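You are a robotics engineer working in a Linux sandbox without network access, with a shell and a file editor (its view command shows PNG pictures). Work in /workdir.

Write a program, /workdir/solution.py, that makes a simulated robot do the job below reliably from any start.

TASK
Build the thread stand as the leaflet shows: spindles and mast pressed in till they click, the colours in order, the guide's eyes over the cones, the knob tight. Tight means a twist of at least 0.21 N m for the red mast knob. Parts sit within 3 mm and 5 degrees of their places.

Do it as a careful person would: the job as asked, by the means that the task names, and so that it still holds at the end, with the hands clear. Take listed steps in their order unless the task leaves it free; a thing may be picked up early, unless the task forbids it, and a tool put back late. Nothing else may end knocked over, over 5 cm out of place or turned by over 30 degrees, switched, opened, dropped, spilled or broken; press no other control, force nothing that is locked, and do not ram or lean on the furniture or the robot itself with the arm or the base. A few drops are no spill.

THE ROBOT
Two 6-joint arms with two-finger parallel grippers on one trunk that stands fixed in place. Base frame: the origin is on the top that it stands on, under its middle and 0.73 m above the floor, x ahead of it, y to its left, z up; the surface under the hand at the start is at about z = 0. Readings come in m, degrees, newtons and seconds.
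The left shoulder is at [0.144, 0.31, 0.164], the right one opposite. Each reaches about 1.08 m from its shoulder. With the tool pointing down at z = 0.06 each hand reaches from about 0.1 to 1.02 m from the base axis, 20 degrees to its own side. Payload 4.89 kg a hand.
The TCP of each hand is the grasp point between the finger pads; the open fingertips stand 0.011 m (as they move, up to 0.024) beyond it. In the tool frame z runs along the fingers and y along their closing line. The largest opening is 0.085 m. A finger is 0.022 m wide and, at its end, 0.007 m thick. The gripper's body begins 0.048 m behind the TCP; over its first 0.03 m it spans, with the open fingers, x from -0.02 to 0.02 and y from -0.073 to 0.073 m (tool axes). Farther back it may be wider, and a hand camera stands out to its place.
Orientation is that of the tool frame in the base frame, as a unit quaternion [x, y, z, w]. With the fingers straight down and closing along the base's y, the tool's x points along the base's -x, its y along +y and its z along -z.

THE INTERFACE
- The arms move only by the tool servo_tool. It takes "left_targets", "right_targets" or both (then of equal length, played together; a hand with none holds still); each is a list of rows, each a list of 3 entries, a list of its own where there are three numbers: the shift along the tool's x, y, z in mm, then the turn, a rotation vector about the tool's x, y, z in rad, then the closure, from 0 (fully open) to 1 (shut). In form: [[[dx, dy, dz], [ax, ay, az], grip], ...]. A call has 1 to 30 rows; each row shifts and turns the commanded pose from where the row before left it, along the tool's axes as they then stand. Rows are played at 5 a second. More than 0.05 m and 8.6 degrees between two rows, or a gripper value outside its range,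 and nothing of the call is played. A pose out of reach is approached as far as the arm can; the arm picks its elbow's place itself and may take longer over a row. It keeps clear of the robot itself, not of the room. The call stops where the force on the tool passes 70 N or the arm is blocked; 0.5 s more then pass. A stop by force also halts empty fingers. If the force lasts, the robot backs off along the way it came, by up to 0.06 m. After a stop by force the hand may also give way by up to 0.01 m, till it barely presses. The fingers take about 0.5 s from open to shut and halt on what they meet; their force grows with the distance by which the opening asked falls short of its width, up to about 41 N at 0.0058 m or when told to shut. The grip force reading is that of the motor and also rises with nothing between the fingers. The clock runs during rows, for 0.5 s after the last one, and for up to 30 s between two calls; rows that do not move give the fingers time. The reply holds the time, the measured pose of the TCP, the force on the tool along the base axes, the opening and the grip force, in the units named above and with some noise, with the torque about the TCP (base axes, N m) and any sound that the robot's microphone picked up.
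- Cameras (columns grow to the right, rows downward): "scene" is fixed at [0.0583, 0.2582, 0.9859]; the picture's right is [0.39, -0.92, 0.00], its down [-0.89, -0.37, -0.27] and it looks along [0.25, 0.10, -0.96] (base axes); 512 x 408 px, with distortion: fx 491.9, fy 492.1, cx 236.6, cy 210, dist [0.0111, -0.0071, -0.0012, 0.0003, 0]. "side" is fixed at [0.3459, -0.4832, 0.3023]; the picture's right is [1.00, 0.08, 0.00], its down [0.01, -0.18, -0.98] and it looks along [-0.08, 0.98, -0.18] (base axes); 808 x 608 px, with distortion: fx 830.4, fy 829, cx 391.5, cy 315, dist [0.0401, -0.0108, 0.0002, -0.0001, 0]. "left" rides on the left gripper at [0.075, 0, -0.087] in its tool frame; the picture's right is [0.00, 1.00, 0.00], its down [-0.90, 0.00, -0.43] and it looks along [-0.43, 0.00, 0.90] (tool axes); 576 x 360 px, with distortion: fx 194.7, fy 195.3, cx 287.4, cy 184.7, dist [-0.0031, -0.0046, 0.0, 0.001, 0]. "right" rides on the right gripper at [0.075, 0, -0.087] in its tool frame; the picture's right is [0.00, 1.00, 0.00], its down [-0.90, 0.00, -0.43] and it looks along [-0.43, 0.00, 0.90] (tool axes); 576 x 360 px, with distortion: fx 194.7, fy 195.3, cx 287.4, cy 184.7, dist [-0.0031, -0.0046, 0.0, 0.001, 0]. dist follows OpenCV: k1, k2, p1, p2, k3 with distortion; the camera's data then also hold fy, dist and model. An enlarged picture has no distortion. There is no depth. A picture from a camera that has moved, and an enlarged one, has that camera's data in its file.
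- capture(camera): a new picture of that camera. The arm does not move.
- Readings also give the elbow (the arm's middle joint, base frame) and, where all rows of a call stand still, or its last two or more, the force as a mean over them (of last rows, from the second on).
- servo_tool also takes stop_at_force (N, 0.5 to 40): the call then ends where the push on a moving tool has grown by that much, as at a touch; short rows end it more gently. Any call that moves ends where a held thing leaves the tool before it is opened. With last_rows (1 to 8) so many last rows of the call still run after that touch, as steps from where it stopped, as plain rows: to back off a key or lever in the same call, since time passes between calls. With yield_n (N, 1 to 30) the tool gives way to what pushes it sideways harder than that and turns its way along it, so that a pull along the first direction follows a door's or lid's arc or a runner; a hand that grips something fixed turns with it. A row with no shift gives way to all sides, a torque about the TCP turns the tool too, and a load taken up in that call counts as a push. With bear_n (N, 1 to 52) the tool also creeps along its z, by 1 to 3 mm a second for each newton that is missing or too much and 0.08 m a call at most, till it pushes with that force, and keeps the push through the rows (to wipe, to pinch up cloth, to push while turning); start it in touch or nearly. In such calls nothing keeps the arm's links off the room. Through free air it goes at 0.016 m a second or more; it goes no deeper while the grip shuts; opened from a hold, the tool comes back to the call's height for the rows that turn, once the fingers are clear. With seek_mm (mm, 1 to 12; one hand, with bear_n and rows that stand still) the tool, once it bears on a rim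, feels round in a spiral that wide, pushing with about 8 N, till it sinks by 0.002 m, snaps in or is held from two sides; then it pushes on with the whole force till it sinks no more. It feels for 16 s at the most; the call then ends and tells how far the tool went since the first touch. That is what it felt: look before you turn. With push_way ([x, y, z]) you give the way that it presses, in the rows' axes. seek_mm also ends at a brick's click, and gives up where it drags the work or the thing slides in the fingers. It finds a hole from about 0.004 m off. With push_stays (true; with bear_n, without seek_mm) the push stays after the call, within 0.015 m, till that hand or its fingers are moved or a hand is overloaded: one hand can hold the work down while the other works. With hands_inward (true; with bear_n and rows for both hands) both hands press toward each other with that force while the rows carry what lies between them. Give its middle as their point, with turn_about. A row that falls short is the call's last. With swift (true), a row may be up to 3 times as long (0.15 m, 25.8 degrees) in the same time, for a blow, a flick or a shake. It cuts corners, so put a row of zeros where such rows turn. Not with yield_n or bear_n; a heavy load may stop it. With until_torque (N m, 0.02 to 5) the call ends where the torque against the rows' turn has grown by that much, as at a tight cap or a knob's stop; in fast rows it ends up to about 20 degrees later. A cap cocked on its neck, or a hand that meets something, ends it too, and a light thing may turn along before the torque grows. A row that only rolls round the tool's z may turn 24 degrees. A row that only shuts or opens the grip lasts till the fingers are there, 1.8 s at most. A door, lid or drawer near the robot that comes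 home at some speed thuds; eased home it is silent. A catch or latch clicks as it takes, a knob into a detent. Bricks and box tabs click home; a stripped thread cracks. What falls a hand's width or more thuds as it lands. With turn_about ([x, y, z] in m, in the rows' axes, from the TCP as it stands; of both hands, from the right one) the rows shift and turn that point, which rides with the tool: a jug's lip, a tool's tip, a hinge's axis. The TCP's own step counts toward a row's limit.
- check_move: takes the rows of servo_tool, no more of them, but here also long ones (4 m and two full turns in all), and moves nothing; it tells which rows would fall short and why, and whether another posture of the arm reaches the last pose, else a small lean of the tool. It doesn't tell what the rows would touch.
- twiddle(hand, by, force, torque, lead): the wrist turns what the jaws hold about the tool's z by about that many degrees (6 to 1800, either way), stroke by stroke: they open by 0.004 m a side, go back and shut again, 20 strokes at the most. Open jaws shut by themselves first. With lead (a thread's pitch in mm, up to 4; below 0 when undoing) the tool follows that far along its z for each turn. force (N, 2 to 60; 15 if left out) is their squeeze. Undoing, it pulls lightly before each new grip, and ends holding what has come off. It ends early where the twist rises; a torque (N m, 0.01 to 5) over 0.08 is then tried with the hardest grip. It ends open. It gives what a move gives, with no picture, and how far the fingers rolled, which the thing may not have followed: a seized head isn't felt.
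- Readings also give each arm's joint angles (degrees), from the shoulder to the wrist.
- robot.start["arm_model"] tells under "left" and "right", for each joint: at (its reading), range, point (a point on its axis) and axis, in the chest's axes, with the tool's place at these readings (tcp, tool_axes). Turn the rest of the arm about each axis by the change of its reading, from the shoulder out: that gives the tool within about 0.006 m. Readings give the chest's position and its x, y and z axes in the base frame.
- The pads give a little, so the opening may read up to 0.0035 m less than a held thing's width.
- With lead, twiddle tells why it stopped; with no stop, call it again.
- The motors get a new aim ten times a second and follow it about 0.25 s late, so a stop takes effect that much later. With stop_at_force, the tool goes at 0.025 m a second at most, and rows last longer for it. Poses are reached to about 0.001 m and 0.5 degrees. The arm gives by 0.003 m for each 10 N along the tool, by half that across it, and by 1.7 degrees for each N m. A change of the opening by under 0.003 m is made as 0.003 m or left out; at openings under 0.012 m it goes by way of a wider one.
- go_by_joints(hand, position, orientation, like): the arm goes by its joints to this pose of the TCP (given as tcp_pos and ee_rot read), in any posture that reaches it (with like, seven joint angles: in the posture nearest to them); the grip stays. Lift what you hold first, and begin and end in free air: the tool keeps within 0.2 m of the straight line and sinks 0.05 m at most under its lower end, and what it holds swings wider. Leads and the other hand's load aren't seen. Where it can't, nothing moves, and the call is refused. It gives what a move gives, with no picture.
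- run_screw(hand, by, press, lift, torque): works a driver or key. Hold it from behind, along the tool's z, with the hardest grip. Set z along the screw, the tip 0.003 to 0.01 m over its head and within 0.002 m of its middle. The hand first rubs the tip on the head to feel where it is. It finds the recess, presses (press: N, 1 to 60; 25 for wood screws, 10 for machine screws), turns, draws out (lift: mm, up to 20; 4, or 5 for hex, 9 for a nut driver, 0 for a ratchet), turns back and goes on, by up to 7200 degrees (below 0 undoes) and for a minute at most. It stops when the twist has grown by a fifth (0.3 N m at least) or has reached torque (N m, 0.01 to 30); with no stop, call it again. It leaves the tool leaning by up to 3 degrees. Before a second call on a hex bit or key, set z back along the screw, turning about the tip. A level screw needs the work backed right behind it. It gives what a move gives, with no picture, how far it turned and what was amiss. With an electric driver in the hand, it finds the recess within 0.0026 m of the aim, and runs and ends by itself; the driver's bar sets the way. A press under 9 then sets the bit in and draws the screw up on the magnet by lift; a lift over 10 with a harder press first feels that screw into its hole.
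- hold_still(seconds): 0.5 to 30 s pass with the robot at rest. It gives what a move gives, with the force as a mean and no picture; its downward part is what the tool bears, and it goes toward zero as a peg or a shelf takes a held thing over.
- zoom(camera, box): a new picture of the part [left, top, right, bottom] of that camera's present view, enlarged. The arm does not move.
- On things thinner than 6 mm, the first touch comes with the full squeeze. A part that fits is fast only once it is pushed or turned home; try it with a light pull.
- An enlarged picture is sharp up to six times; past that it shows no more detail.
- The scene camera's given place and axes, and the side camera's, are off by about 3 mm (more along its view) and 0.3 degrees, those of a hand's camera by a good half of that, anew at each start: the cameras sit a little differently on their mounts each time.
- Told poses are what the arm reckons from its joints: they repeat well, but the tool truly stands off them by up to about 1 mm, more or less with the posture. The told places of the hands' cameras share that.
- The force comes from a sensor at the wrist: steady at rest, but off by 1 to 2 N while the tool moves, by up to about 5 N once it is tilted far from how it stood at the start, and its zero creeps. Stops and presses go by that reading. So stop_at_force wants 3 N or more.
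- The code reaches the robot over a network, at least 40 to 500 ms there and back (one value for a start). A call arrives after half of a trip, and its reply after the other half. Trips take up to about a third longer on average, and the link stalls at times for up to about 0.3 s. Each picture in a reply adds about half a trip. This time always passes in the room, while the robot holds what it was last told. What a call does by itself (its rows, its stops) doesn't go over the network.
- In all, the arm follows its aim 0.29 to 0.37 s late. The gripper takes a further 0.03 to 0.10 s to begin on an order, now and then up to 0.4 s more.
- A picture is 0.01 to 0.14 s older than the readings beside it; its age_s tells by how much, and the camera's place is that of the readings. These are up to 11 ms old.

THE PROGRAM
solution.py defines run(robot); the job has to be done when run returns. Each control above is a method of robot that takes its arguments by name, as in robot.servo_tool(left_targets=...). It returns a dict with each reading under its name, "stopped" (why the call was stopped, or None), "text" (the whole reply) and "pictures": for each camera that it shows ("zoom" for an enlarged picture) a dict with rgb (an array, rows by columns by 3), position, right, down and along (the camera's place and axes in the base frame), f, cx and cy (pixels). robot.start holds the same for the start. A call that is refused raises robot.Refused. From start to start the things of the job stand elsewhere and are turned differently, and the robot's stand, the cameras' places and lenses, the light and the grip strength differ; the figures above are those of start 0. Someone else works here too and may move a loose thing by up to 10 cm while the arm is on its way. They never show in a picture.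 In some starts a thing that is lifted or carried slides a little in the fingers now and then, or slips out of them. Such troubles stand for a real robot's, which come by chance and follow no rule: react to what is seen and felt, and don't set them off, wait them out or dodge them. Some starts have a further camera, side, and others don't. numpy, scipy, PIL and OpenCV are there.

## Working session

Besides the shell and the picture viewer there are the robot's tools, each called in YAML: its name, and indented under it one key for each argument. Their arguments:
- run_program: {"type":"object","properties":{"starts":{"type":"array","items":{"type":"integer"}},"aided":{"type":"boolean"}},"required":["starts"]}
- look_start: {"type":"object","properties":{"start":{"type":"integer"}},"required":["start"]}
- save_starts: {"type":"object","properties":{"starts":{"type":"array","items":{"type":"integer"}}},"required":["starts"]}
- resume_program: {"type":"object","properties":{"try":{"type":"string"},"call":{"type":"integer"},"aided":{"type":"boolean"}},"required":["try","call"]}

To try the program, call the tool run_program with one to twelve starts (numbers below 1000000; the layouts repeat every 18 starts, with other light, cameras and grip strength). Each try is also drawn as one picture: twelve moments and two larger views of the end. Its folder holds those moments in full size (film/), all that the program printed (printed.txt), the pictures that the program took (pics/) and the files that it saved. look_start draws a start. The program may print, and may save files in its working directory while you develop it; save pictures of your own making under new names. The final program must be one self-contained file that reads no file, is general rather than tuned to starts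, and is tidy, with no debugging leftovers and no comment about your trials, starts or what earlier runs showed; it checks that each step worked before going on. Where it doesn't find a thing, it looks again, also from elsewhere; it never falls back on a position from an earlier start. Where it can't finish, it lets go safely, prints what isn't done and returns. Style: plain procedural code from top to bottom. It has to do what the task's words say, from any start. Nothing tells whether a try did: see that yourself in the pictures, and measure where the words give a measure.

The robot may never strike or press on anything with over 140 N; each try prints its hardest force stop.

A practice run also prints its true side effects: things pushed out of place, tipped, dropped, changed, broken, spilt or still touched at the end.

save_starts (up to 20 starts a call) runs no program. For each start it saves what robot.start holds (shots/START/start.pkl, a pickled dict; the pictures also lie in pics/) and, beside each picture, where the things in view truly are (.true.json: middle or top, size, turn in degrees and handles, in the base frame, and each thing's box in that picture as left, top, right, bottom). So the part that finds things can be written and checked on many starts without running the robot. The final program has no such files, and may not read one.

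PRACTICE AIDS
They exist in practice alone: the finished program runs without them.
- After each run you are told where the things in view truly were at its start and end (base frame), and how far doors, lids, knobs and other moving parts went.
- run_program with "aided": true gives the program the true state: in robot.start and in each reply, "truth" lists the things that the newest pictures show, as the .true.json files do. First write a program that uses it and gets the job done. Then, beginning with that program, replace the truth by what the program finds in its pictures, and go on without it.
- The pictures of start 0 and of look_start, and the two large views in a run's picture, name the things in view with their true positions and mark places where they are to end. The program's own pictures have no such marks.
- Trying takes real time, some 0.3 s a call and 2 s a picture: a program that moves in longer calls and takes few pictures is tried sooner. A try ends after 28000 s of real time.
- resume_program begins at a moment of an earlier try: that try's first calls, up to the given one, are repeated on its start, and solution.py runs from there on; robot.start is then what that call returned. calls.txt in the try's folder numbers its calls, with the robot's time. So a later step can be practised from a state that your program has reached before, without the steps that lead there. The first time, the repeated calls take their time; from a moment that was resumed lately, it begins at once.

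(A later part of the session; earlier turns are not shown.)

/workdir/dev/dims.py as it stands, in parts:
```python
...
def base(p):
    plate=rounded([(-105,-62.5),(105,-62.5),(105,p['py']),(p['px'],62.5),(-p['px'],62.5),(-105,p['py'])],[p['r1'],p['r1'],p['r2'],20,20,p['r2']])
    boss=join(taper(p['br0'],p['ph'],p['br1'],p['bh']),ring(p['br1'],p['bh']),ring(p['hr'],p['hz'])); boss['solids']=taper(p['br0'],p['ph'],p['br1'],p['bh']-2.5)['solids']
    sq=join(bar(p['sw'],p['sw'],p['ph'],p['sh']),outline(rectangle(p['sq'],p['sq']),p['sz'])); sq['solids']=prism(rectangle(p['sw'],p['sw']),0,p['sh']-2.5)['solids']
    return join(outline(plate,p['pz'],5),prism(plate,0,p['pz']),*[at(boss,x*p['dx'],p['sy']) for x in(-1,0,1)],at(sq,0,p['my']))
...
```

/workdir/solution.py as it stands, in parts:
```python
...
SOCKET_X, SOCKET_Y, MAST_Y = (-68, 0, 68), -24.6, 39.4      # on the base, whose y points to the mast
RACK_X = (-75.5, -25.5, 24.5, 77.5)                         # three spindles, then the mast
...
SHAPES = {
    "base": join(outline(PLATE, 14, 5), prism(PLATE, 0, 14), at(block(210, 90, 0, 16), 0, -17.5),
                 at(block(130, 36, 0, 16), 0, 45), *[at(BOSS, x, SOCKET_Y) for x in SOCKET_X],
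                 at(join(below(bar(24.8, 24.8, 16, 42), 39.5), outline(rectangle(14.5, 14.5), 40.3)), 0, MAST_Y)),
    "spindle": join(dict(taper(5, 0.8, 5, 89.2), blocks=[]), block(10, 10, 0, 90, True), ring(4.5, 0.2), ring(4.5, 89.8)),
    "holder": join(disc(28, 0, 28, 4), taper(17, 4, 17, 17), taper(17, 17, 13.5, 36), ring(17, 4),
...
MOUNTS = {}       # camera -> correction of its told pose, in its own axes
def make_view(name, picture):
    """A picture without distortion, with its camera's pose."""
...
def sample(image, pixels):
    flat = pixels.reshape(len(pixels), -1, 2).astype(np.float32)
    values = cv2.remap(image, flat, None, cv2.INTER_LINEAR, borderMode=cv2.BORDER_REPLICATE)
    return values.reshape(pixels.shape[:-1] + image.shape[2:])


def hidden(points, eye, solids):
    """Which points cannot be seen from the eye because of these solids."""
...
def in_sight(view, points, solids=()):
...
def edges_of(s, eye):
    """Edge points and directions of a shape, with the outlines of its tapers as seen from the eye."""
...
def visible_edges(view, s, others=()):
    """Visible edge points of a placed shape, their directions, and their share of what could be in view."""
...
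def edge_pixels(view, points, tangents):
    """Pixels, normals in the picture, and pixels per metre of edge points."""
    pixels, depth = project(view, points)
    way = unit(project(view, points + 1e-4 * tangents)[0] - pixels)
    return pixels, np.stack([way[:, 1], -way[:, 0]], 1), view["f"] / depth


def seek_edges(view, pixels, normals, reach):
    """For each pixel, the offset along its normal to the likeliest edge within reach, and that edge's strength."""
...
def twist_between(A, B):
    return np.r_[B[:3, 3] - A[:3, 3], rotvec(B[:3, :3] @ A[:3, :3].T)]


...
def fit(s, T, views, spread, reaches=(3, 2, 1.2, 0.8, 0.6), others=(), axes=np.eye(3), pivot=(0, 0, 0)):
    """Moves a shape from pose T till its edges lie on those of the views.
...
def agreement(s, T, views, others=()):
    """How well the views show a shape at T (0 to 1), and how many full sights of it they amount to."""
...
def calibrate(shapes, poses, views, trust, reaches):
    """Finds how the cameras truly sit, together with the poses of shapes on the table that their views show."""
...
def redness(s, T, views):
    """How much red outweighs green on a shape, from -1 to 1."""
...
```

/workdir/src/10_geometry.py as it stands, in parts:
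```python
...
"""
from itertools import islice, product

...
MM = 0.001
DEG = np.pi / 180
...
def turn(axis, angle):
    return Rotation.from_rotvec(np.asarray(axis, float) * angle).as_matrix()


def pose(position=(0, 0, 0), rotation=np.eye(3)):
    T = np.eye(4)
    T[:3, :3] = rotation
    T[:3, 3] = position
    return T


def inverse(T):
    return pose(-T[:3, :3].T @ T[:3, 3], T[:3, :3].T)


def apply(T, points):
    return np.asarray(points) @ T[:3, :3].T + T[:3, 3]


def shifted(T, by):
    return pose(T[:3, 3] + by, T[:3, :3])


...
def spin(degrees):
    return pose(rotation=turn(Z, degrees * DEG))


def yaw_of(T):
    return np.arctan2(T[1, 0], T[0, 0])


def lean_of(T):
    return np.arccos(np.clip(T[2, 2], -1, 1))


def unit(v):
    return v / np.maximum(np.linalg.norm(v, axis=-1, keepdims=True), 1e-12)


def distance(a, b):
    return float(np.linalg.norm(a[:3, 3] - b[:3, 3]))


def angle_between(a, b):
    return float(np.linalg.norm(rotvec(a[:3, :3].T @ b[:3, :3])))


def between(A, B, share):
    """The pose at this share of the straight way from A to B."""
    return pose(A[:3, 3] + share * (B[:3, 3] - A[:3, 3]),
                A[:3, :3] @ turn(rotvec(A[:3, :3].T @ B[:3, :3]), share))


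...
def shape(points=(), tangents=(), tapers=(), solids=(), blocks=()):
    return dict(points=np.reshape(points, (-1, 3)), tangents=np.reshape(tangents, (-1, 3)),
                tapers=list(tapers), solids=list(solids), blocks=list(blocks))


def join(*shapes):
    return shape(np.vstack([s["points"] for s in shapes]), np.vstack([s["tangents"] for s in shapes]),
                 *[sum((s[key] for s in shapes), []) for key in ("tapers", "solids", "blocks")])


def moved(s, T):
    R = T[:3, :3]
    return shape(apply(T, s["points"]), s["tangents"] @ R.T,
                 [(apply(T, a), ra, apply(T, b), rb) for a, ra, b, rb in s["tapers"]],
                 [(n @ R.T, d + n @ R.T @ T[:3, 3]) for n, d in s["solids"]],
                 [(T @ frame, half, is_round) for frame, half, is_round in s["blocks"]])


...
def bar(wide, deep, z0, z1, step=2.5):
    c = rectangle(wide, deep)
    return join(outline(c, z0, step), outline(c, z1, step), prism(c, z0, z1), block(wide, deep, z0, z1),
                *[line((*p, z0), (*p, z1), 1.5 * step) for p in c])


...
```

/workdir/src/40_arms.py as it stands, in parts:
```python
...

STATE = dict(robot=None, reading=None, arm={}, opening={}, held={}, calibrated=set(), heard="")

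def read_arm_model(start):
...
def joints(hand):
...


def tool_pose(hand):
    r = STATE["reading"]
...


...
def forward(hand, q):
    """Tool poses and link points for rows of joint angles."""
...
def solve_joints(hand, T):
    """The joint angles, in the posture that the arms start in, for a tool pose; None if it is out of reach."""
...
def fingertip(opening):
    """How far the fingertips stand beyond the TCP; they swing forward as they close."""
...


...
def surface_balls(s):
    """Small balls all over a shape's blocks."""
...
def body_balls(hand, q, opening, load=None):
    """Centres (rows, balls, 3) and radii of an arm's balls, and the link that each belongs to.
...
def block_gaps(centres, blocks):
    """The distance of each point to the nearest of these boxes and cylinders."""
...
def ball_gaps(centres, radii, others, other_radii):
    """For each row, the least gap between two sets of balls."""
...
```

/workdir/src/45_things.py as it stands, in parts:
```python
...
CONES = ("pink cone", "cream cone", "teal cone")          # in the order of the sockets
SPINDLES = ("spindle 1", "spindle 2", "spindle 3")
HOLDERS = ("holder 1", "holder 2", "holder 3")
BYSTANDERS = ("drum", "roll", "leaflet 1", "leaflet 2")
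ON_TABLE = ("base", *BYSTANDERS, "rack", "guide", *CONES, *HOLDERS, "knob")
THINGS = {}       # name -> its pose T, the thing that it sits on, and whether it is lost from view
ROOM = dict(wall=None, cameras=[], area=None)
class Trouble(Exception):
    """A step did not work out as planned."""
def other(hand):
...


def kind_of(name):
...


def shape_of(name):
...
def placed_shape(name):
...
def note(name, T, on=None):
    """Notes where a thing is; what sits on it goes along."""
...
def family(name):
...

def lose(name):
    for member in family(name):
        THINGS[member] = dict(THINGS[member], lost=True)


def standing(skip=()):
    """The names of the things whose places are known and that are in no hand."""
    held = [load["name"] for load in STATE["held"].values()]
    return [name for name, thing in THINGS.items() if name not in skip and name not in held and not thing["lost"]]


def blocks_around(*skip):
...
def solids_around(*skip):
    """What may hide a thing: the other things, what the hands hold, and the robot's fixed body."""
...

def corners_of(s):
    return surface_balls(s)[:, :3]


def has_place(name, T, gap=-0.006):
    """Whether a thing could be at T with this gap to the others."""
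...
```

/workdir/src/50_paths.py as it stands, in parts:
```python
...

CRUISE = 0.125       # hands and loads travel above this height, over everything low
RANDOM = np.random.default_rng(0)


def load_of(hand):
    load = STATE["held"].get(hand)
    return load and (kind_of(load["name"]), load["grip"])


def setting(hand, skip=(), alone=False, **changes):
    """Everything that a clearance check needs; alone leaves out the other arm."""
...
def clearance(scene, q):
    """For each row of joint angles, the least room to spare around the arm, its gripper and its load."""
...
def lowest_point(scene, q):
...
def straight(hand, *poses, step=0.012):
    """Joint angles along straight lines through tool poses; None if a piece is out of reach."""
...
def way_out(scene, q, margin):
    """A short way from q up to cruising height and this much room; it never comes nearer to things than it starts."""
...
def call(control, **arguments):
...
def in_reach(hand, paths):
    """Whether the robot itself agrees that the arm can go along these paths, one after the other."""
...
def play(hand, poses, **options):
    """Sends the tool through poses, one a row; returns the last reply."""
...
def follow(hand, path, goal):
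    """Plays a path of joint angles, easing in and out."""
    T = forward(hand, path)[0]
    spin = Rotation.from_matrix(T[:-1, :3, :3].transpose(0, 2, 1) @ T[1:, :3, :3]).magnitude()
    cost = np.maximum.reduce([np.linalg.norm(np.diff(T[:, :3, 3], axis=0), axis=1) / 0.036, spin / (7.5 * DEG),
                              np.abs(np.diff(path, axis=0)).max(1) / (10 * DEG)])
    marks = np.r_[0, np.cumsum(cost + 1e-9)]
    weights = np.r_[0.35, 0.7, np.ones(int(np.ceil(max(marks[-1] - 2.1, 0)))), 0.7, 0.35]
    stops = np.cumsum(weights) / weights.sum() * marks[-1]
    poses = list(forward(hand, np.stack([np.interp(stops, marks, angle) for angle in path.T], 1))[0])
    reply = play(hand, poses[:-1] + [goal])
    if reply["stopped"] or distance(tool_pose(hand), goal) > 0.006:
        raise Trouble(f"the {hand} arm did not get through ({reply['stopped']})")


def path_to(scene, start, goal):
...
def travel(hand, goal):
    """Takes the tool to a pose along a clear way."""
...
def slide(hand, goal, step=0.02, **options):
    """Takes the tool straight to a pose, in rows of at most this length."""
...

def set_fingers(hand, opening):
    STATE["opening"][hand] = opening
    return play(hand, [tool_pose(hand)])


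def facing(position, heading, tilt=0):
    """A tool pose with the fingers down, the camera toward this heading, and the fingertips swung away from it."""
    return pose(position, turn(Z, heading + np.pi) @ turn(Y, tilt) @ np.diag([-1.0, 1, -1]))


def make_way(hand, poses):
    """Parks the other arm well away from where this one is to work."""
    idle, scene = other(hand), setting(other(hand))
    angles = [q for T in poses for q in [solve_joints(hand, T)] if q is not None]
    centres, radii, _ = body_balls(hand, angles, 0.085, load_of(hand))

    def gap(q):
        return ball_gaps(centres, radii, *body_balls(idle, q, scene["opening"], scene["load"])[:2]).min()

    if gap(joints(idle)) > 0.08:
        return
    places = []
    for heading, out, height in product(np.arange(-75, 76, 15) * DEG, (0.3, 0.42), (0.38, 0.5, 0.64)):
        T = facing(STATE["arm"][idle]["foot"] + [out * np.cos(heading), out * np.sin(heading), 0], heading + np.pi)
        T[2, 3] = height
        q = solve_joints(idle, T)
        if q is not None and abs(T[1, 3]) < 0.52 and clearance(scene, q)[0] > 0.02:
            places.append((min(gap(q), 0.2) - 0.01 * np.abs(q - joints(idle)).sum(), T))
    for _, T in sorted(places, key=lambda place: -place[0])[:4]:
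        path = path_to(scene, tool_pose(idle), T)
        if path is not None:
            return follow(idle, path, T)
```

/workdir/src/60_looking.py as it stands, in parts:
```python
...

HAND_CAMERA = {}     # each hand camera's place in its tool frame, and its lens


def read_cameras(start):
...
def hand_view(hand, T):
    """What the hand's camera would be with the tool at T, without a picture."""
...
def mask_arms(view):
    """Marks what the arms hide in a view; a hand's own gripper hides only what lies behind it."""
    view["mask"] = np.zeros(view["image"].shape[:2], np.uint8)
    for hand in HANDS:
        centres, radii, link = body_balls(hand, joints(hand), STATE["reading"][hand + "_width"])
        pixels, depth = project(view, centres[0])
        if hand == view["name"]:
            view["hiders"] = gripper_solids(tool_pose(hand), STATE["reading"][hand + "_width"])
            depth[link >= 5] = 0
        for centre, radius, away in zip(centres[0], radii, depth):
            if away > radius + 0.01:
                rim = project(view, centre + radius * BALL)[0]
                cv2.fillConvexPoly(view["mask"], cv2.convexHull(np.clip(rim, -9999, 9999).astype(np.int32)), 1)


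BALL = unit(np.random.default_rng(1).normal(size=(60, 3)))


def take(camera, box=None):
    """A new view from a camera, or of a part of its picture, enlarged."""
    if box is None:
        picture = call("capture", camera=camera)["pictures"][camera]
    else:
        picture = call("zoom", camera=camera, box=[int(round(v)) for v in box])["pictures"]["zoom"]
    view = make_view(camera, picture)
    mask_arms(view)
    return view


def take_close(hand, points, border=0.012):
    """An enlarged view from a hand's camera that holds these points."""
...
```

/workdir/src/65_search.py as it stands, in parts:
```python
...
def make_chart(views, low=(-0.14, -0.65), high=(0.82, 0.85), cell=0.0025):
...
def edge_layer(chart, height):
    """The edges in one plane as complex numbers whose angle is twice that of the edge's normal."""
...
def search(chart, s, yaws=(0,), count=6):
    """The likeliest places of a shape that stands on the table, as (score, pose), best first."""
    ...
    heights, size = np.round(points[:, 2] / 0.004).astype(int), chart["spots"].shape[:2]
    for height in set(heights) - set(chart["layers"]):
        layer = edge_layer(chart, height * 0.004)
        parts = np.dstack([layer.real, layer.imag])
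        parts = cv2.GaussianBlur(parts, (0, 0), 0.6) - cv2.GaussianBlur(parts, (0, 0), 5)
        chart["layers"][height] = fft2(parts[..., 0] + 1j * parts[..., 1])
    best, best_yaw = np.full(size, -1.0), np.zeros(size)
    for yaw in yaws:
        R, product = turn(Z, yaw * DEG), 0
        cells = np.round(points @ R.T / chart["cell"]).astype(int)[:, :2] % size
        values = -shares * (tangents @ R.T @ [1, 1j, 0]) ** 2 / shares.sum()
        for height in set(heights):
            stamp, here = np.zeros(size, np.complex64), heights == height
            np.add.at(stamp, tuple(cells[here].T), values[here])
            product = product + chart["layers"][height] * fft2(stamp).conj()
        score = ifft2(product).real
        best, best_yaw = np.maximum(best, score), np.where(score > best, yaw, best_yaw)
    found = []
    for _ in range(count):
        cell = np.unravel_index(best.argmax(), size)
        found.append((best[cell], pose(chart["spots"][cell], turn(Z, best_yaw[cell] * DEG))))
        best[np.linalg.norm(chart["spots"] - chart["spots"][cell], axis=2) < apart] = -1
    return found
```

View /workdir/v/a.png

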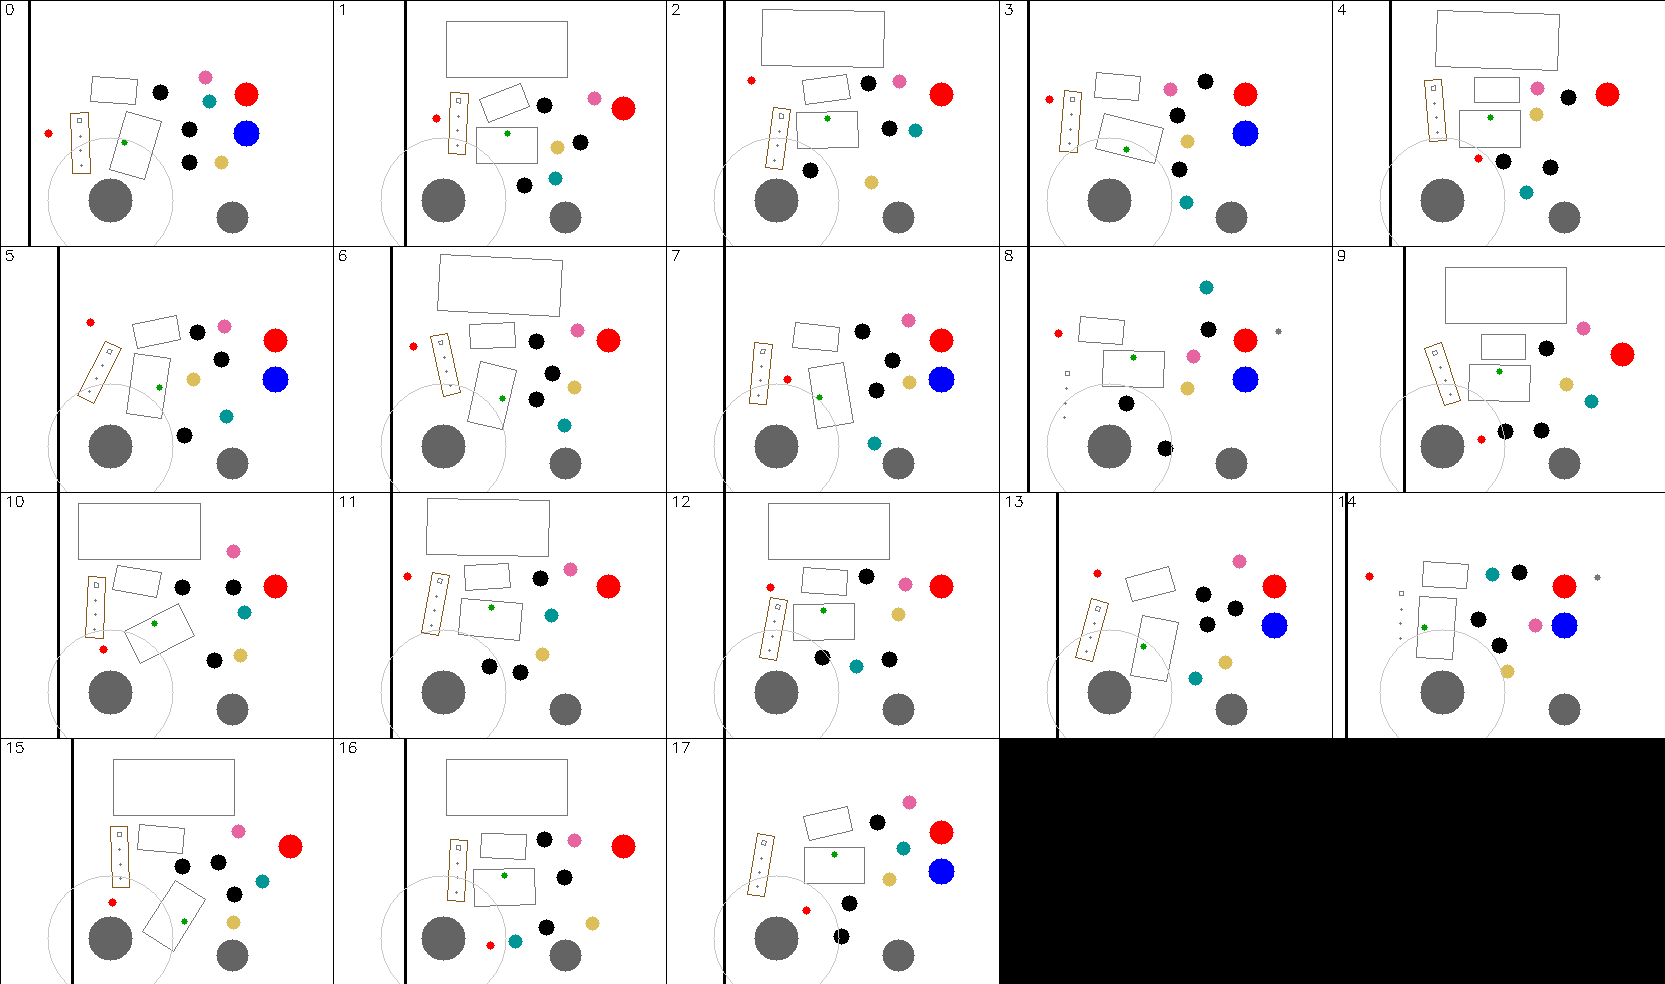

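```bash
cd /workdir && python - <<'EOF'
import re
def sub(f,a,b,n=1):
    s=open(f).read(); assert a in s,(f,a); open(f,'w').write(s.replace(a,b) if n==0 else s.replace(a,b,n))
sub('src/10_geometry.py','from itertools import islice, product','from contextlib import suppress\nfrom itertools import islice, product')
sub('src/10_geometry.py','''def between(A, B, share):''','''def spun_like(T, like, step):
    """The pose T, spun about its own z by whole steps (degrees) till it is most like another."""
    R = T[:3, :3].T @ like[:3, :3]
    return T @ spin(step * round(np.arctan2(R[1, 0] - R[0, 1], R[0, 0] + R[1, 1]) / DEG / step))


def between(A, B, share):''')
sub('src/40_arms.py','STATE = dict(robot=None, reading=None, arm={}, opening={}, held={}, calibrated=set(), heard="")',
 'STATE = dict(robot=None, reading=None, arm={}, opening={}, held={}, busy="left", calibrated=set(), heard="")')
sub('src/45_things.py','''def lose(name):
    for member in family(name):
        THINGS[member] = dict(THINGS[member], lost=True)
''','''def assembly(name):
    """The shape of a thing together with what sits on it."""
    return join(shape_of(name), *[moved(placed_shape(child), inverse(THINGS[name]["T"])) for child in family(name)[1:]])


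def lose(name):
    for member in family(name):
        THINGS[member] = dict(THINGS[member], lost=True, on=None if member == name else name)


def hand_with(name):
    return next((hand for hand, load in STATE["held"].items() if load["name"] == name), None)


def make_seat(on, place, rim=0.0):
    """A place (mm) on another thing or on the table, and the height at which a part begins to go into it."""
    return dict(on=on, T=pose(np.array(place) * MM), depth=max(rim - place[2], 0) * MM)


def seat_pose(seat):
    return THINGS[seat["on"]]["T"] @ seat["T"] if seat["on"] else seat["T"]


def sitter(seat):
    """The name of the thing in a seat, if there is one."""
    return next((name for name in standing() if THINGS[name]["on"] == seat["on"]
                 and distance(THINGS[name]["T"], seat_pose(seat)) < 3.5 * MM), None)


def rack_seats(name):
    """The holes of the rack that this part fits."""
    holes = {"spindle": RACK_X[:3], "mast": RACK_X[3:]}.get(kind_of(name), ())
    return [make_seat("rack", (x, 0, 10), 34) for x in holes if "rack" in standing()]
''')
sub('src/45_things.py','''    held = [load["name"] for load in STATE["held"].values()]
    return [name for name, thing in THINGS.items() if name not in skip and name not in held and not thing["lost"]]''',
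'''    return [name for name, thing in THINGS.items() if name not in skip and not hand_with(name) and not thing["lost"]]''')
sub('src/50_paths.py','''CRUISE = 0.125       # hands and loads travel above this height, over everything low
RANDOM = np.random.default_rng(0)

''','''RANDOM = np.random.default_rng(0)


def cruise():
    """Hands and loads travel above this height: over everything low, and over the mast while its place is unknown."""
    return 0.125 if "mast" in standing() or hand_with("mast") else 0.26

''')
sub('src/50_paths.py','CRUISE','cruise()',0)
sub('src/50_paths.py','and the fingertips swung away from it','and the fingertips swung toward it')
sub('src/50_paths.py','''def set_fingers(hand, opening):''','''def settle(hand, goal):
    """Slides to a pose through free air and corrects what is left of the way."""
    for _ in range(3):
        if distance(tool_pose(hand), goal) < 0.6 * MM and angle_between(tool_pose(hand), goal) < 0.6 * DEG:
            break
        if slide(hand, goal)["stopped"]:
            raise Trouble(f"the {hand} arm was stopped")


def set_fingers(hand, opening):''')
sub('src/50_paths.py','''    spin = Rotation.from_matrix(T[:-1, :3, :3].transpose(0, 2, 1) @ T[1:, :3, :3]).magnitude()''','''    turns = Rotation.from_matrix(T[:-1, :3, :3].transpose(0, 2, 1) @ T[1:, :3, :3]).magnitude()''')
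sub('src/50_paths.py','spin / (7.5 * DEG)','turns / (7.5 * DEG)')
sub('src/50_paths.py','''    if reply["stopped"] or distance(tool_pose(hand), goal) > 0.006:
        raise Trouble(f"the {hand} arm did not get through ({reply['stopped']})")''','''    if reply["stopped"] or distance(tool_pose(hand), goal) > 0.012:
        raise Trouble(f"the {hand} arm did not get through ({reply['stopped']})")''')
sub('src/50_paths.py','''    idle, scene = other(hand), setting(other(hand))
''','''    STATE["busy"], idle, scene = hand, other(hand), setting(other(hand))
''')
sub('src/60_looking.py','''

def corners_of(s):
    return surface_balls(s)[:, :3]
''','')
sub('src/60_looking.py','''        cv2.fillConvexPoly(view["mask"], cv2.convexHull(np.clip(rim, -9999, 9999).astype(np.int32)), 1)


BALL = unit(np.random.default_rng(1).normal(size=(60, 3)))
''','''        cv2.fillConvexPoly(view["mask"], cv2.convexHull(np.clip(rim, -9999, 9999).astype(np.int32)), 1)
    return view
''')
sub('src/60_looking.py','''and its lens
''','''and its lens
BALL = unit(RANDOM.normal(size=(60, 3)))
''')
sub('src/60_looking.py','''    view = make_view(camera, picture)
    mask_arms(view)
    return view
''','''    return mask_arms(make_view(camera, picture))
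''')
sub('src/65_search.py','R, product = turn(Z, yaw * DEG), 0','R, spectrum = turn(Z, yaw * DEG), 0')
sub('src/65_search.py','product = product + chart','spectrum = spectrum + chart')
sub('src/65_search.py','ifft2(product)','ifft2(spectrum)')
open('src/60_looking.py','a').write('''

def viewpoints(hand, point, away):
    """Tool poses that give a hand's camera a clear view of a point, as (effort, eye, pose)."""
    scene, solids, found = setting(hand, alone=True), solids_around(), []
    for heading, tilt, more in product(range(0, 360, 30), (0, 20, 40), (0, 0.05, 0.1)):
        T = facing(point, heading * DEG, tilt * DEG) @ pose(-Z * (away + more))
        q = solve_joints(hand, T)
        if q is not None and clearance(scene, q)[0] > 0.02 and lowest_point(scene, q) > cruise():
            eye = hand_view(hand, T)["camera"][:3, 3]
            sight = np.linspace(point + 0.05 * unit(eye - point), eye, 12)
            centres, radii, link = body_balls(hand, q, scene["opening"])
            blocked = (ball_gaps(sight[None], np.full(12, 0.01), centres[:, link < 5], radii[link < 5])[0] < 0
                       or hidden(sight[:1], eye, solids)[0])
            found.append((0.3 * np.abs(q - joints(hand)).sum() + tilt / 40 + 10 * more + 5 * blocked, eye, T))
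    return found


def look_at(point, away, eyes, hands=HANDS):
    """Takes a hand's camera to a view of a point that differs from the earlier eyes; returns that hand, or None."""
    options = [(effort + 1.5 * (hand != STATE["busy"]) + 3 * (hand in STATE["held"]), hand, eye, T)
               for hand in hands for effort, eye, T in viewpoints(hand, point, away)
               if all(np.linalg.norm(eye - earlier) > 0.1 for earlier in eyes)]
    for _, hand, eye, T in sorted(options, key=lambda option: option[0])[:6]:
        with suppress(Trouble):
            make_way(hand, [T])
            travel(hand, T)
            eyes.append(eye)
            return hand
    return None
''')
EOF
cat > src/66_finding.py <<'EOF'


# ---------------------------------------------------------------- finding the things on the table

REDNESS = {"knob": (0.22, 1), "pink cone": (0.135, 0.7), "cream cone": (-0.07, 0.135), "teal cone": (-1, -0.07)}
YAWS = {"base": range(0, 360, 5), "rack": range(0, 180, 3), "guide": range(0, 360, 6), "leaflet": range(-104, -75, 2)}
LEVEL = (8, 8, 0.01, 0.01, 0.01, 5)


def has_colour(name, T, views):
    low, high = REDNESS.get(name, (-1, 1))
    return low < redness(shape_of(name), T, views) < high


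def slid_to_fit(name, T, views):
    """Slides a wide thing along its x till its ends lie on the strongest edges."""
    s = shape_of(name)
    ends = np.abs(s["tangents"][:, 0]) < 0.5
    ends = shape(s["points"][ends], s["tangents"][ends])

    def contrast(A):
        seen = [(view, *visible_edges(view, moved(ends, A))[:2]) for view in views]
        powers = [seek_edges(view, *edge_pixels(view, p, t)[:2], 2)[1] for view, p, t in seen if len(p)]
        return sum(np.minimum(power, 20).sum() for power in powers)

    places = sorted((T @ pose(X * x) for x in np.arange(-0.3, 0.3, 0.004)), key=contrast, reverse=True)
    return next((A for A in places[:12] if has_place(name, A, 0.012)), T)


def candidates(name, chart, rest=np.eye(4), yaws=None):
    """Places where the chart shows the thing, as (certainty, pose), best first."""
    kind, views, found = kind_of(name), chart["views"], []
    s, around = assembly(name) if kind == "base" else shape_of(name), solids_around(*family(name))
    for score, T in search(chart, moved(s, rest), yaws or YAWS.get(kind, (0,)), 4 if kind in YAWS else 8):
        if score > 0.13 and kind == "leaflet":
            T = slid_to_fit(name, fit(s, T, views, (0.01, 8, 0.01, 0.01, 0.01, 2), (5, 3), axes=T[:3, :3]), views)
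        if score > 0.13 and has_place(name, T @ rest):
            T = fit(moved(s, rest), T, views, LEVEL, (4, 2.5, 1.5), around) @ rest
            if has_colour(name, T, views) and has_place(name, T):
                found.append((score * agreement(s, T, views, around)[0], T))
    return sorted(found, key=lambda f: -f[0])


def find_wall(views):
    """The wall's foot is the strongest long line on the robot's left."""
    chart = make_chart(views, (0, 0.44), (0.6, 0.95))
    lines = -edge_layer(chart, 0).real.mean(0)
    ROOM["wall"] = float(chart["spots"][0, (lines - cv2.GaussianBlur(lines[None], (0, 0), 6)[0]).argmax(), 1])


def find_things(views, least):
    """Notes afresh each thing that the views show with at least this certainty."""
    THINGS.clear()
    chart = make_chart(views)
    for name in ON_TABLE:
        found = candidates(name, chart)
        log("find", name, [(round(c, 2), show(T)) for c, T in found[:2]])  #D
        if found and found[0][0] > (0.06 if name in BYSTANDERS else least):
            note(name, found[0][1])


def fill_rack(views):
    """Tells at which end of the rack the mast stands; the spindles stand in the other holes."""
    upper = join(bar(14, 14, 110, 200, 4), bar(10, 10, 200, 216))

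    def mast_shows(T):
        first = T @ rack_seats("mast")[0]["T"]
        return agreement(upper, fit(upper, first, views, (2, 2, 0.01, 0.01, 0.01, 0.01), (3, 2)), views)[0]

    note("rack", max((THINGS["rack"]["T"] @ spin(yaw) for yaw in (0, 180)), key=mast_shows))
    for name, seat in zip((*SPINDLES, "mast"), rack_seats("spindle") + rack_seats("mast")):
        note(name, seat_pose(seat), "rack")
EOF
cat > src/67_watching.py <<'EOF'


# ---------------------------------------------------------------- keeping track of the things

STANDING = (4, 4, 0.5, 0.1, 0.1, 3)


def best_fit(name, starts, view, spread, **options):
    """The best fit of a thing, with what sits on it, from several first guesses: agreement, share in sight, pose."""
    s, around = assembly(name), solids_around(*family(name))
    lobes = (0, 15, -15) if name == "knob" else (0,)
    fits = [fit(s, T @ spin(yaw), [view], spread, others=around, **options) for T in starts for yaw in lobes]
    return max(((*agreement(s, T, [view], around), T) for T in fits), key=lambda found: found[0] * found[1] ** 0.2)


def locate(hand, name, T, spread=STANDING, least=0.5):
    """The pose of a thing that should be near T, from an enlarged picture; None if that does not show it there."""
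    view = take_close(hand, corners_of(moved(assembly(name), T)))
    share, sights, found = best_fit(name, [T], view, spread)
    snap("locate", name, view, T, found, share, sights)  #D
    return found if share > least and sights > 0.15 and has_colour(name, found, [view]) else None


def confirm(hand, name):
    """Makes sure of a thing's pose before the hand works on it."""
    T = locate(hand, name, THINGS[name]["T"])
    if T is None:
        lose(name)
        raise Trouble(f"the {name} is not where it was")
    note(name, T, THINGS[name]["on"])


def look_around(hand):
    """Makes sure that the loose things near a hand are still where they were."""
    view = take(hand)
    for name in standing():
        T = THINGS[name]["T"]
        near = np.linalg.norm((T - tool_pose(hand))[:2, 3]) < 0.2
        if near and THINGS[name]["on"] is None and kind_of(name) != "leaflet":
            share, sights, found = best_fit(name, [T], view, STANDING, reaches=(3, 2, 1.2))
            log("  around", name, f"{share:.2f} {sights:.2f} {distance(T, found) / MM:.1f}")  #D
            if sights > 0.5 and share > 0.55:
                note(name, found)
            elif sights > 0.4:
                confirm(hand, name)


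def table_spots(near):
    """Points all over the table's working part, nearest first."""
    spots = [np.array([x, y, 0]) for x in (0.08, 0.26, 0.44) for y in np.arange(ROOM["wall"] - 0.12, -0.3, -0.2)]
    return sorted((spot for spot in spots if block_gaps(spot, SHAPES["robot"]["blocks"]) > 0),
                  key=lambda spot: np.linalg.norm(spot - near))


def find_again(name, seats, looks):
    """Looks for a thing in these seats and on the table, first from where the hand is, then from elsewhere."""
    last, hand, views, eyes = THINGS[name]["T"], STATE["busy"], [], []
    spots = 2 * [last[:3, 3] * [1, 1, 0]] + table_spots(last[:3, 3])
    for look in range(looks):
        hand = look_at(spots.pop(0), 0.24, eyes) if look and spots else hand
        if hand is None:
            continue
        views = views[-2:] + [take(hand)]
        for seat in seats:
            if not sitter(seat) and locate(hand, name, seat_pose(seat), SEATED, 0.6) is not None:
                return note(name, seat_pose(seat), seat["on"])
        chart = make_chart(views + [take("scene")])
        places = sorted((place for rest, yaws in rests(name) for place in candidates(name, chart, rest, yaws)),
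                        key=lambda place: -place[0])
        log("  places", name, [(round(c, 2), show(T)) for c, T in places[:4]])  #D
        for certainty, T in places[:4]:
            T = spun_like(T, last, 180) if name == "rack" else T
            if in_sight(views[-1], T[None, :3, 3])[0] and distance(T, views[-1]["camera"]) < 0.5:
                found = locate(hand, name, T, least=0.6)
                if found is not None:
                    return note(name, found)
            elif certainty > 0.15 and look % 2 == 0:
                spots.insert(0, T[:3, 3])


def rests(name):
    """The poses in which a thing can rest on the table, each with the turns worth trying."""
    return [(np.eye(4), None)]


def find_lost(seats):
    """Finds what is lost from view; seats tells for a part where it may have come to sit."""
    for name in [name for name, thing in THINGS.items() if thing["lost"] and thing["on"] is None]:
        needed = name not in BYSTANDERS and (name != "rack" or "mast" not in family("base"))
        find_again(name, seats.get(name, []) + rack_seats(name), 16 if needed else 3)
        if THINGS[name]["lost"] and needed:
            raise Trouble(f"the {name} is nowhere to be seen")
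        if THINGS[name]["lost"]:
            del THINGS[name]


def survey(start):
    """Looks all around from where the hands start, finds how the cameras sit, and finds the things."""
    views = [mask_arms(make_view(name, start["pictures"][name])) for name in (*HANDS, "scene")]
    find_wall(views)
    for hand in HANDS:
        T = shifted(tool_pose(hand), Z * max(0.34 - tool_pose(hand)[2, 3], 0))
        slide(hand, T, 0.03)
        for roll in (115, -115, 0):
            with suppress(Trouble):
                travel(hand, T @ spin(roll))
                views.append(take(hand))
    find_things([view for view in views if view["name"] in HANDS], 0.12)
    marks = [name for name in THINGS if kind_of(name) != "leaflet"]
    calibrate([shape_of(name) for name in marks], [THINGS[name]["T"] for name in marks], views, 1, (7, 5, 3.5, 2.5, 1.5))
    find_things(views, 0.17)
    find_wall(views)
    for name in ON_TABLE:
        if name not in THINGS and name not in BYSTANDERS:
            THINGS[name] = dict(T=pose((0.3, ROOM["wall"] - 0.35, 0)), on=None, lost=True)
    find_lost({})
    fill_rack([view for view in views if view["name"] in HANDS] + [take(STATE["busy"])])
    corners = np.vstack([corners_of(placed_shape(name)) for name in standing(BYSTANDERS)])
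    ROOM["area"] = cv2.convexHull(corners[:, :2].astype(np.float32))


def calibrate_closely(hand):
    """Finds more exactly how a hand's camera sits, from three near views of the base."""
    eyes, views = [], []
    while len(views) < 3 and look_at(THINGS["base"]["T"][:3, 3], 0.18, eyes, [hand]):
        confirm(hand, "base")
        views.append(take_close(hand, corners_of(placed_shape("base"))))
        views[-1]["hiders"] += solids_around(*family("base"))
    if len(views) > 1:
        note("base", calibrate([assembly("base")], [THINGS["base"]["T"]], views, 0.5, (3, 2, 1.2, 0.8, 0.6))[0])
    log("mount", hand, len(views), np.round(twist_between(np.eye(4), MOUNTS[hand]) / np.repeat([MM, DEG], 3), 2))  #D
    STATE["calibrated"].add(hand)
EOF
cat > src/70_grips.py <<'EOF'


# ---------------------------------------------------------------- choosing grips
# Per kind, in mm: how low on it the fingertips reach, its width there and its top; then the turn (degrees) that
# leaves it the same. A grip is the tool's pose in the part's frame.

GRIPS = {
    "spindle": dict(floor=58, width=10, top=90, same=15),
    "holder": dict(floor=6.5, width=33, top=36, same=15),
    "cone": dict(floor=66, width=43, top=108, same=15),
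    "mast": dict(floor=172, width=14, top=228, same=90),
    "guide": dict(floor=3, width=25, top=18, same=360),
    "knob": dict(floor=4, width=30, top=20, same=15),
}
TILTS = (0, 15, 30, -15, 45, -30, 60, -45)
LIFT, HOVER = 0.04, 0.035      # how far a part is lifted to be free, and how high it is brought over a seat's rim


def grip_of(name, yaw, tilt):
    """The grip that is turned about the part's axis and tilted off it, the camera's side rising."""
    g, sine, cosine = GRIPS[kind_of(name)], abs(np.sin(tilt * DEG)), np.cos(tilt * DEG)
    depth = 4 + 8 * sine
    point = Z * (g["floor"] + depth * cosine + 11 * sine) * MM
    return facing(point, yaw * DEG, tilt * DEG) @ pose(Z * (depth * MM - fingertip(g["width"] * MM)))


def open_for(name):
    return (GRIPS[kind_of(name)]["width"] + 18) * MM


def backed(name, T, more=0.0):
    """The tool's pose drawn back from a grip till the fingers are well clear of the part."""
    g = GRIPS[kind_of(name)]
    return T @ pose(-Z * ((g["top"] - g["floor"] + 22) * MM + more))


def room_along(scene, *poses):
    path = straight(scene["hand"], *poses, step=0.025)
    return -1.0 if path is None else clearance(scene, path).min()


def room_cost(room):
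    return np.inf if room < 2.5 * MM else max(0.016 - room, 0) ** 2 / 0.008 ** 2


def grip_cost(scene, name, T, rise):
    """The cost of the tightness for open fingers that come to or leave T, and for closed ones up to rise above it."""
    scene = dict(scene, opening=open_for(name), load=None)
    room = room_along(scene, backed(name, T), T)
    if room > 0:
        room = min(room, room_along(dict(scene, opening=GRIPS[kind_of(name)]["width"] * MM), T, shifted(T, Z * rise)))
    return room_cost(room)


def ready_pose(hand, name, T):
    """Where the hand waits before it goes in to the grip at T: drawn back to cruising height if there is room."""
    scene, near = setting(hand, alone=True, opening=open_for(name)), backed(name, T)
    poses = [backed(name, T, more) for more in np.linspace(max(cruise() + 0.03 - near[2, 3], 0), 0, 4)]
    return next((A for A in poses if room_along(scene, A, near) > 0.008), near)


def roll_cost(hand, T, q):
    return np.abs(solve_joints(hand, T) - q)[3:].sum() / 20


def ways_to_carry(name, start, seat):
    """Yields ways (hand, grip, goal) to take a part at start and to lower it into a seat, the best first."""
    same, ways = GRIPS[kind_of(name)]["same"], []
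    tilts = (0,) if name == "knob" and seat["on"] else TILTS       # the knob is screwed on about the tool's axis
    tiers = sorted((abs(tilt) / 30 + 0.3 * (tilt < 0) + 0.7 * (hand != STATE["busy"]), hand, tilt)
                   for hand in HANDS for tilt in tilts)
    for toll, hand, tilt in tiers:
        while ways and ways[0][0] < toll:
            yield ways.pop(0)[1:]
        scene, at_goal = setting(hand, [name], alone=True), {}
        for yaw in (90, 270) if name == "guide" else range(0, 360, same):
            grip = grip_of(name, yaw, tilt)
            cost, options = toll + grip_cost(scene, name, start @ grip, LIFT), []
            for extra in range(0, 360, same) if cost < np.inf else ():
                goal, key = seat_pose(seat) @ spin(extra), (yaw + extra) % 360
                if key not in at_goal:
                    at_goal[key] = grip_cost(scene, name, goal @ grip, seat["depth"] + HOVER)
                if at_goal[key] < np.inf:
                    effort = (roll_cost(hand, start @ grip, joints(hand))
                              + roll_cost(hand, goal @ grip, solve_joints(hand, start @ grip)))
                    options.append((cost + at_goal[key] + effort, hand, grip, goal))
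            ways += sorted(options, key=lambda way: way[0])[:1]
        ways.sort(key=lambda way: way[0])
    yield from (way[1:] for way in ways)


def choose_way(name, seat):
    """The best hand and grip with which the whole trip to a seat can be made; None if there is none."""
    for hand, grip, goal in islice(ways_to_carry(name, THINGS[name]["T"], seat), 12):
        taking, giving = THINGS[name]["T"] @ grip, goal @ grip
        ready, lifted = ready_pose(hand, name, taking), shifted(taking, Z * LIFT)
        hover = shifted(giving, Z * (seat["depth"] + HOVER))
        make_way(hand, [ready, taking, hover, giving])
        laden = setting(hand, [name], opening=GRIPS[kind_of(name)]["width"] * MM, load=(kind_of(name), inverse(grip)))
        paths = [path_to(setting(hand, opening=open_for(name)), tool_pose(hand), ready),
                 straight(hand, ready, taking, lifted), path_to(laden, lifted, hover), straight(hand, hover, giving)]
        log("  way", name, hand, f"tilt {180 - lean_of(grip) / DEG:.0f}", [p is not None for p in paths])  #D
        if all(path is not None for path in paths) and in_reach(hand, paths):
            return hand, grip
    return None


def free_seats(name):
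    """Places where a part can be set down for a while: holes of the rack, or the roomiest spots among the parts."""
    if kind_of(name) in ("spindle", "mast"):
        return [seat for seat in rack_seats(name) if not sitter(seat)]
    spots = [(x, y, 0) for x in np.arange(0.1, 0.55, 0.035) for y in np.arange(-0.1, ROOM["wall"] - 0.1, 0.035)
             if cv2.pointPolygonTest(ROOM["area"], (x, y), True) > 0.02]
    blocks, seats = blocks_around(name) + SHAPES["robot"]["blocks"], []
    for spot, yaw in product(spots, range(0, 360, 90) if name == "guide" else (0,)):
        T = pose(spot, THINGS["base"]["T"][:3, :3]) @ spin(yaw)
        room = block_gaps(corners_of(moved(shape_of(name), T)), blocks).min()
        if room > 0.02 and distance(T, THINGS[name]["T"]) > 0.02:
            seats.append((distance(T, THINGS["base"]["T"]) - 8 * min(room, 0.07), dict(on=None, T=T, depth=0.0)))
    return [seat for _, seat in sorted(seats, key=lambda option: option[0])]
EOF
cat > src/80_handling.py <<'EOF'


# ---------------------------------------------------------------- taking a part

def reach_for(hand, name, grip):
    """Brings the open fingers around a part, looking at it on the way."""
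    planned = THINGS[name]["T"]

    def target():
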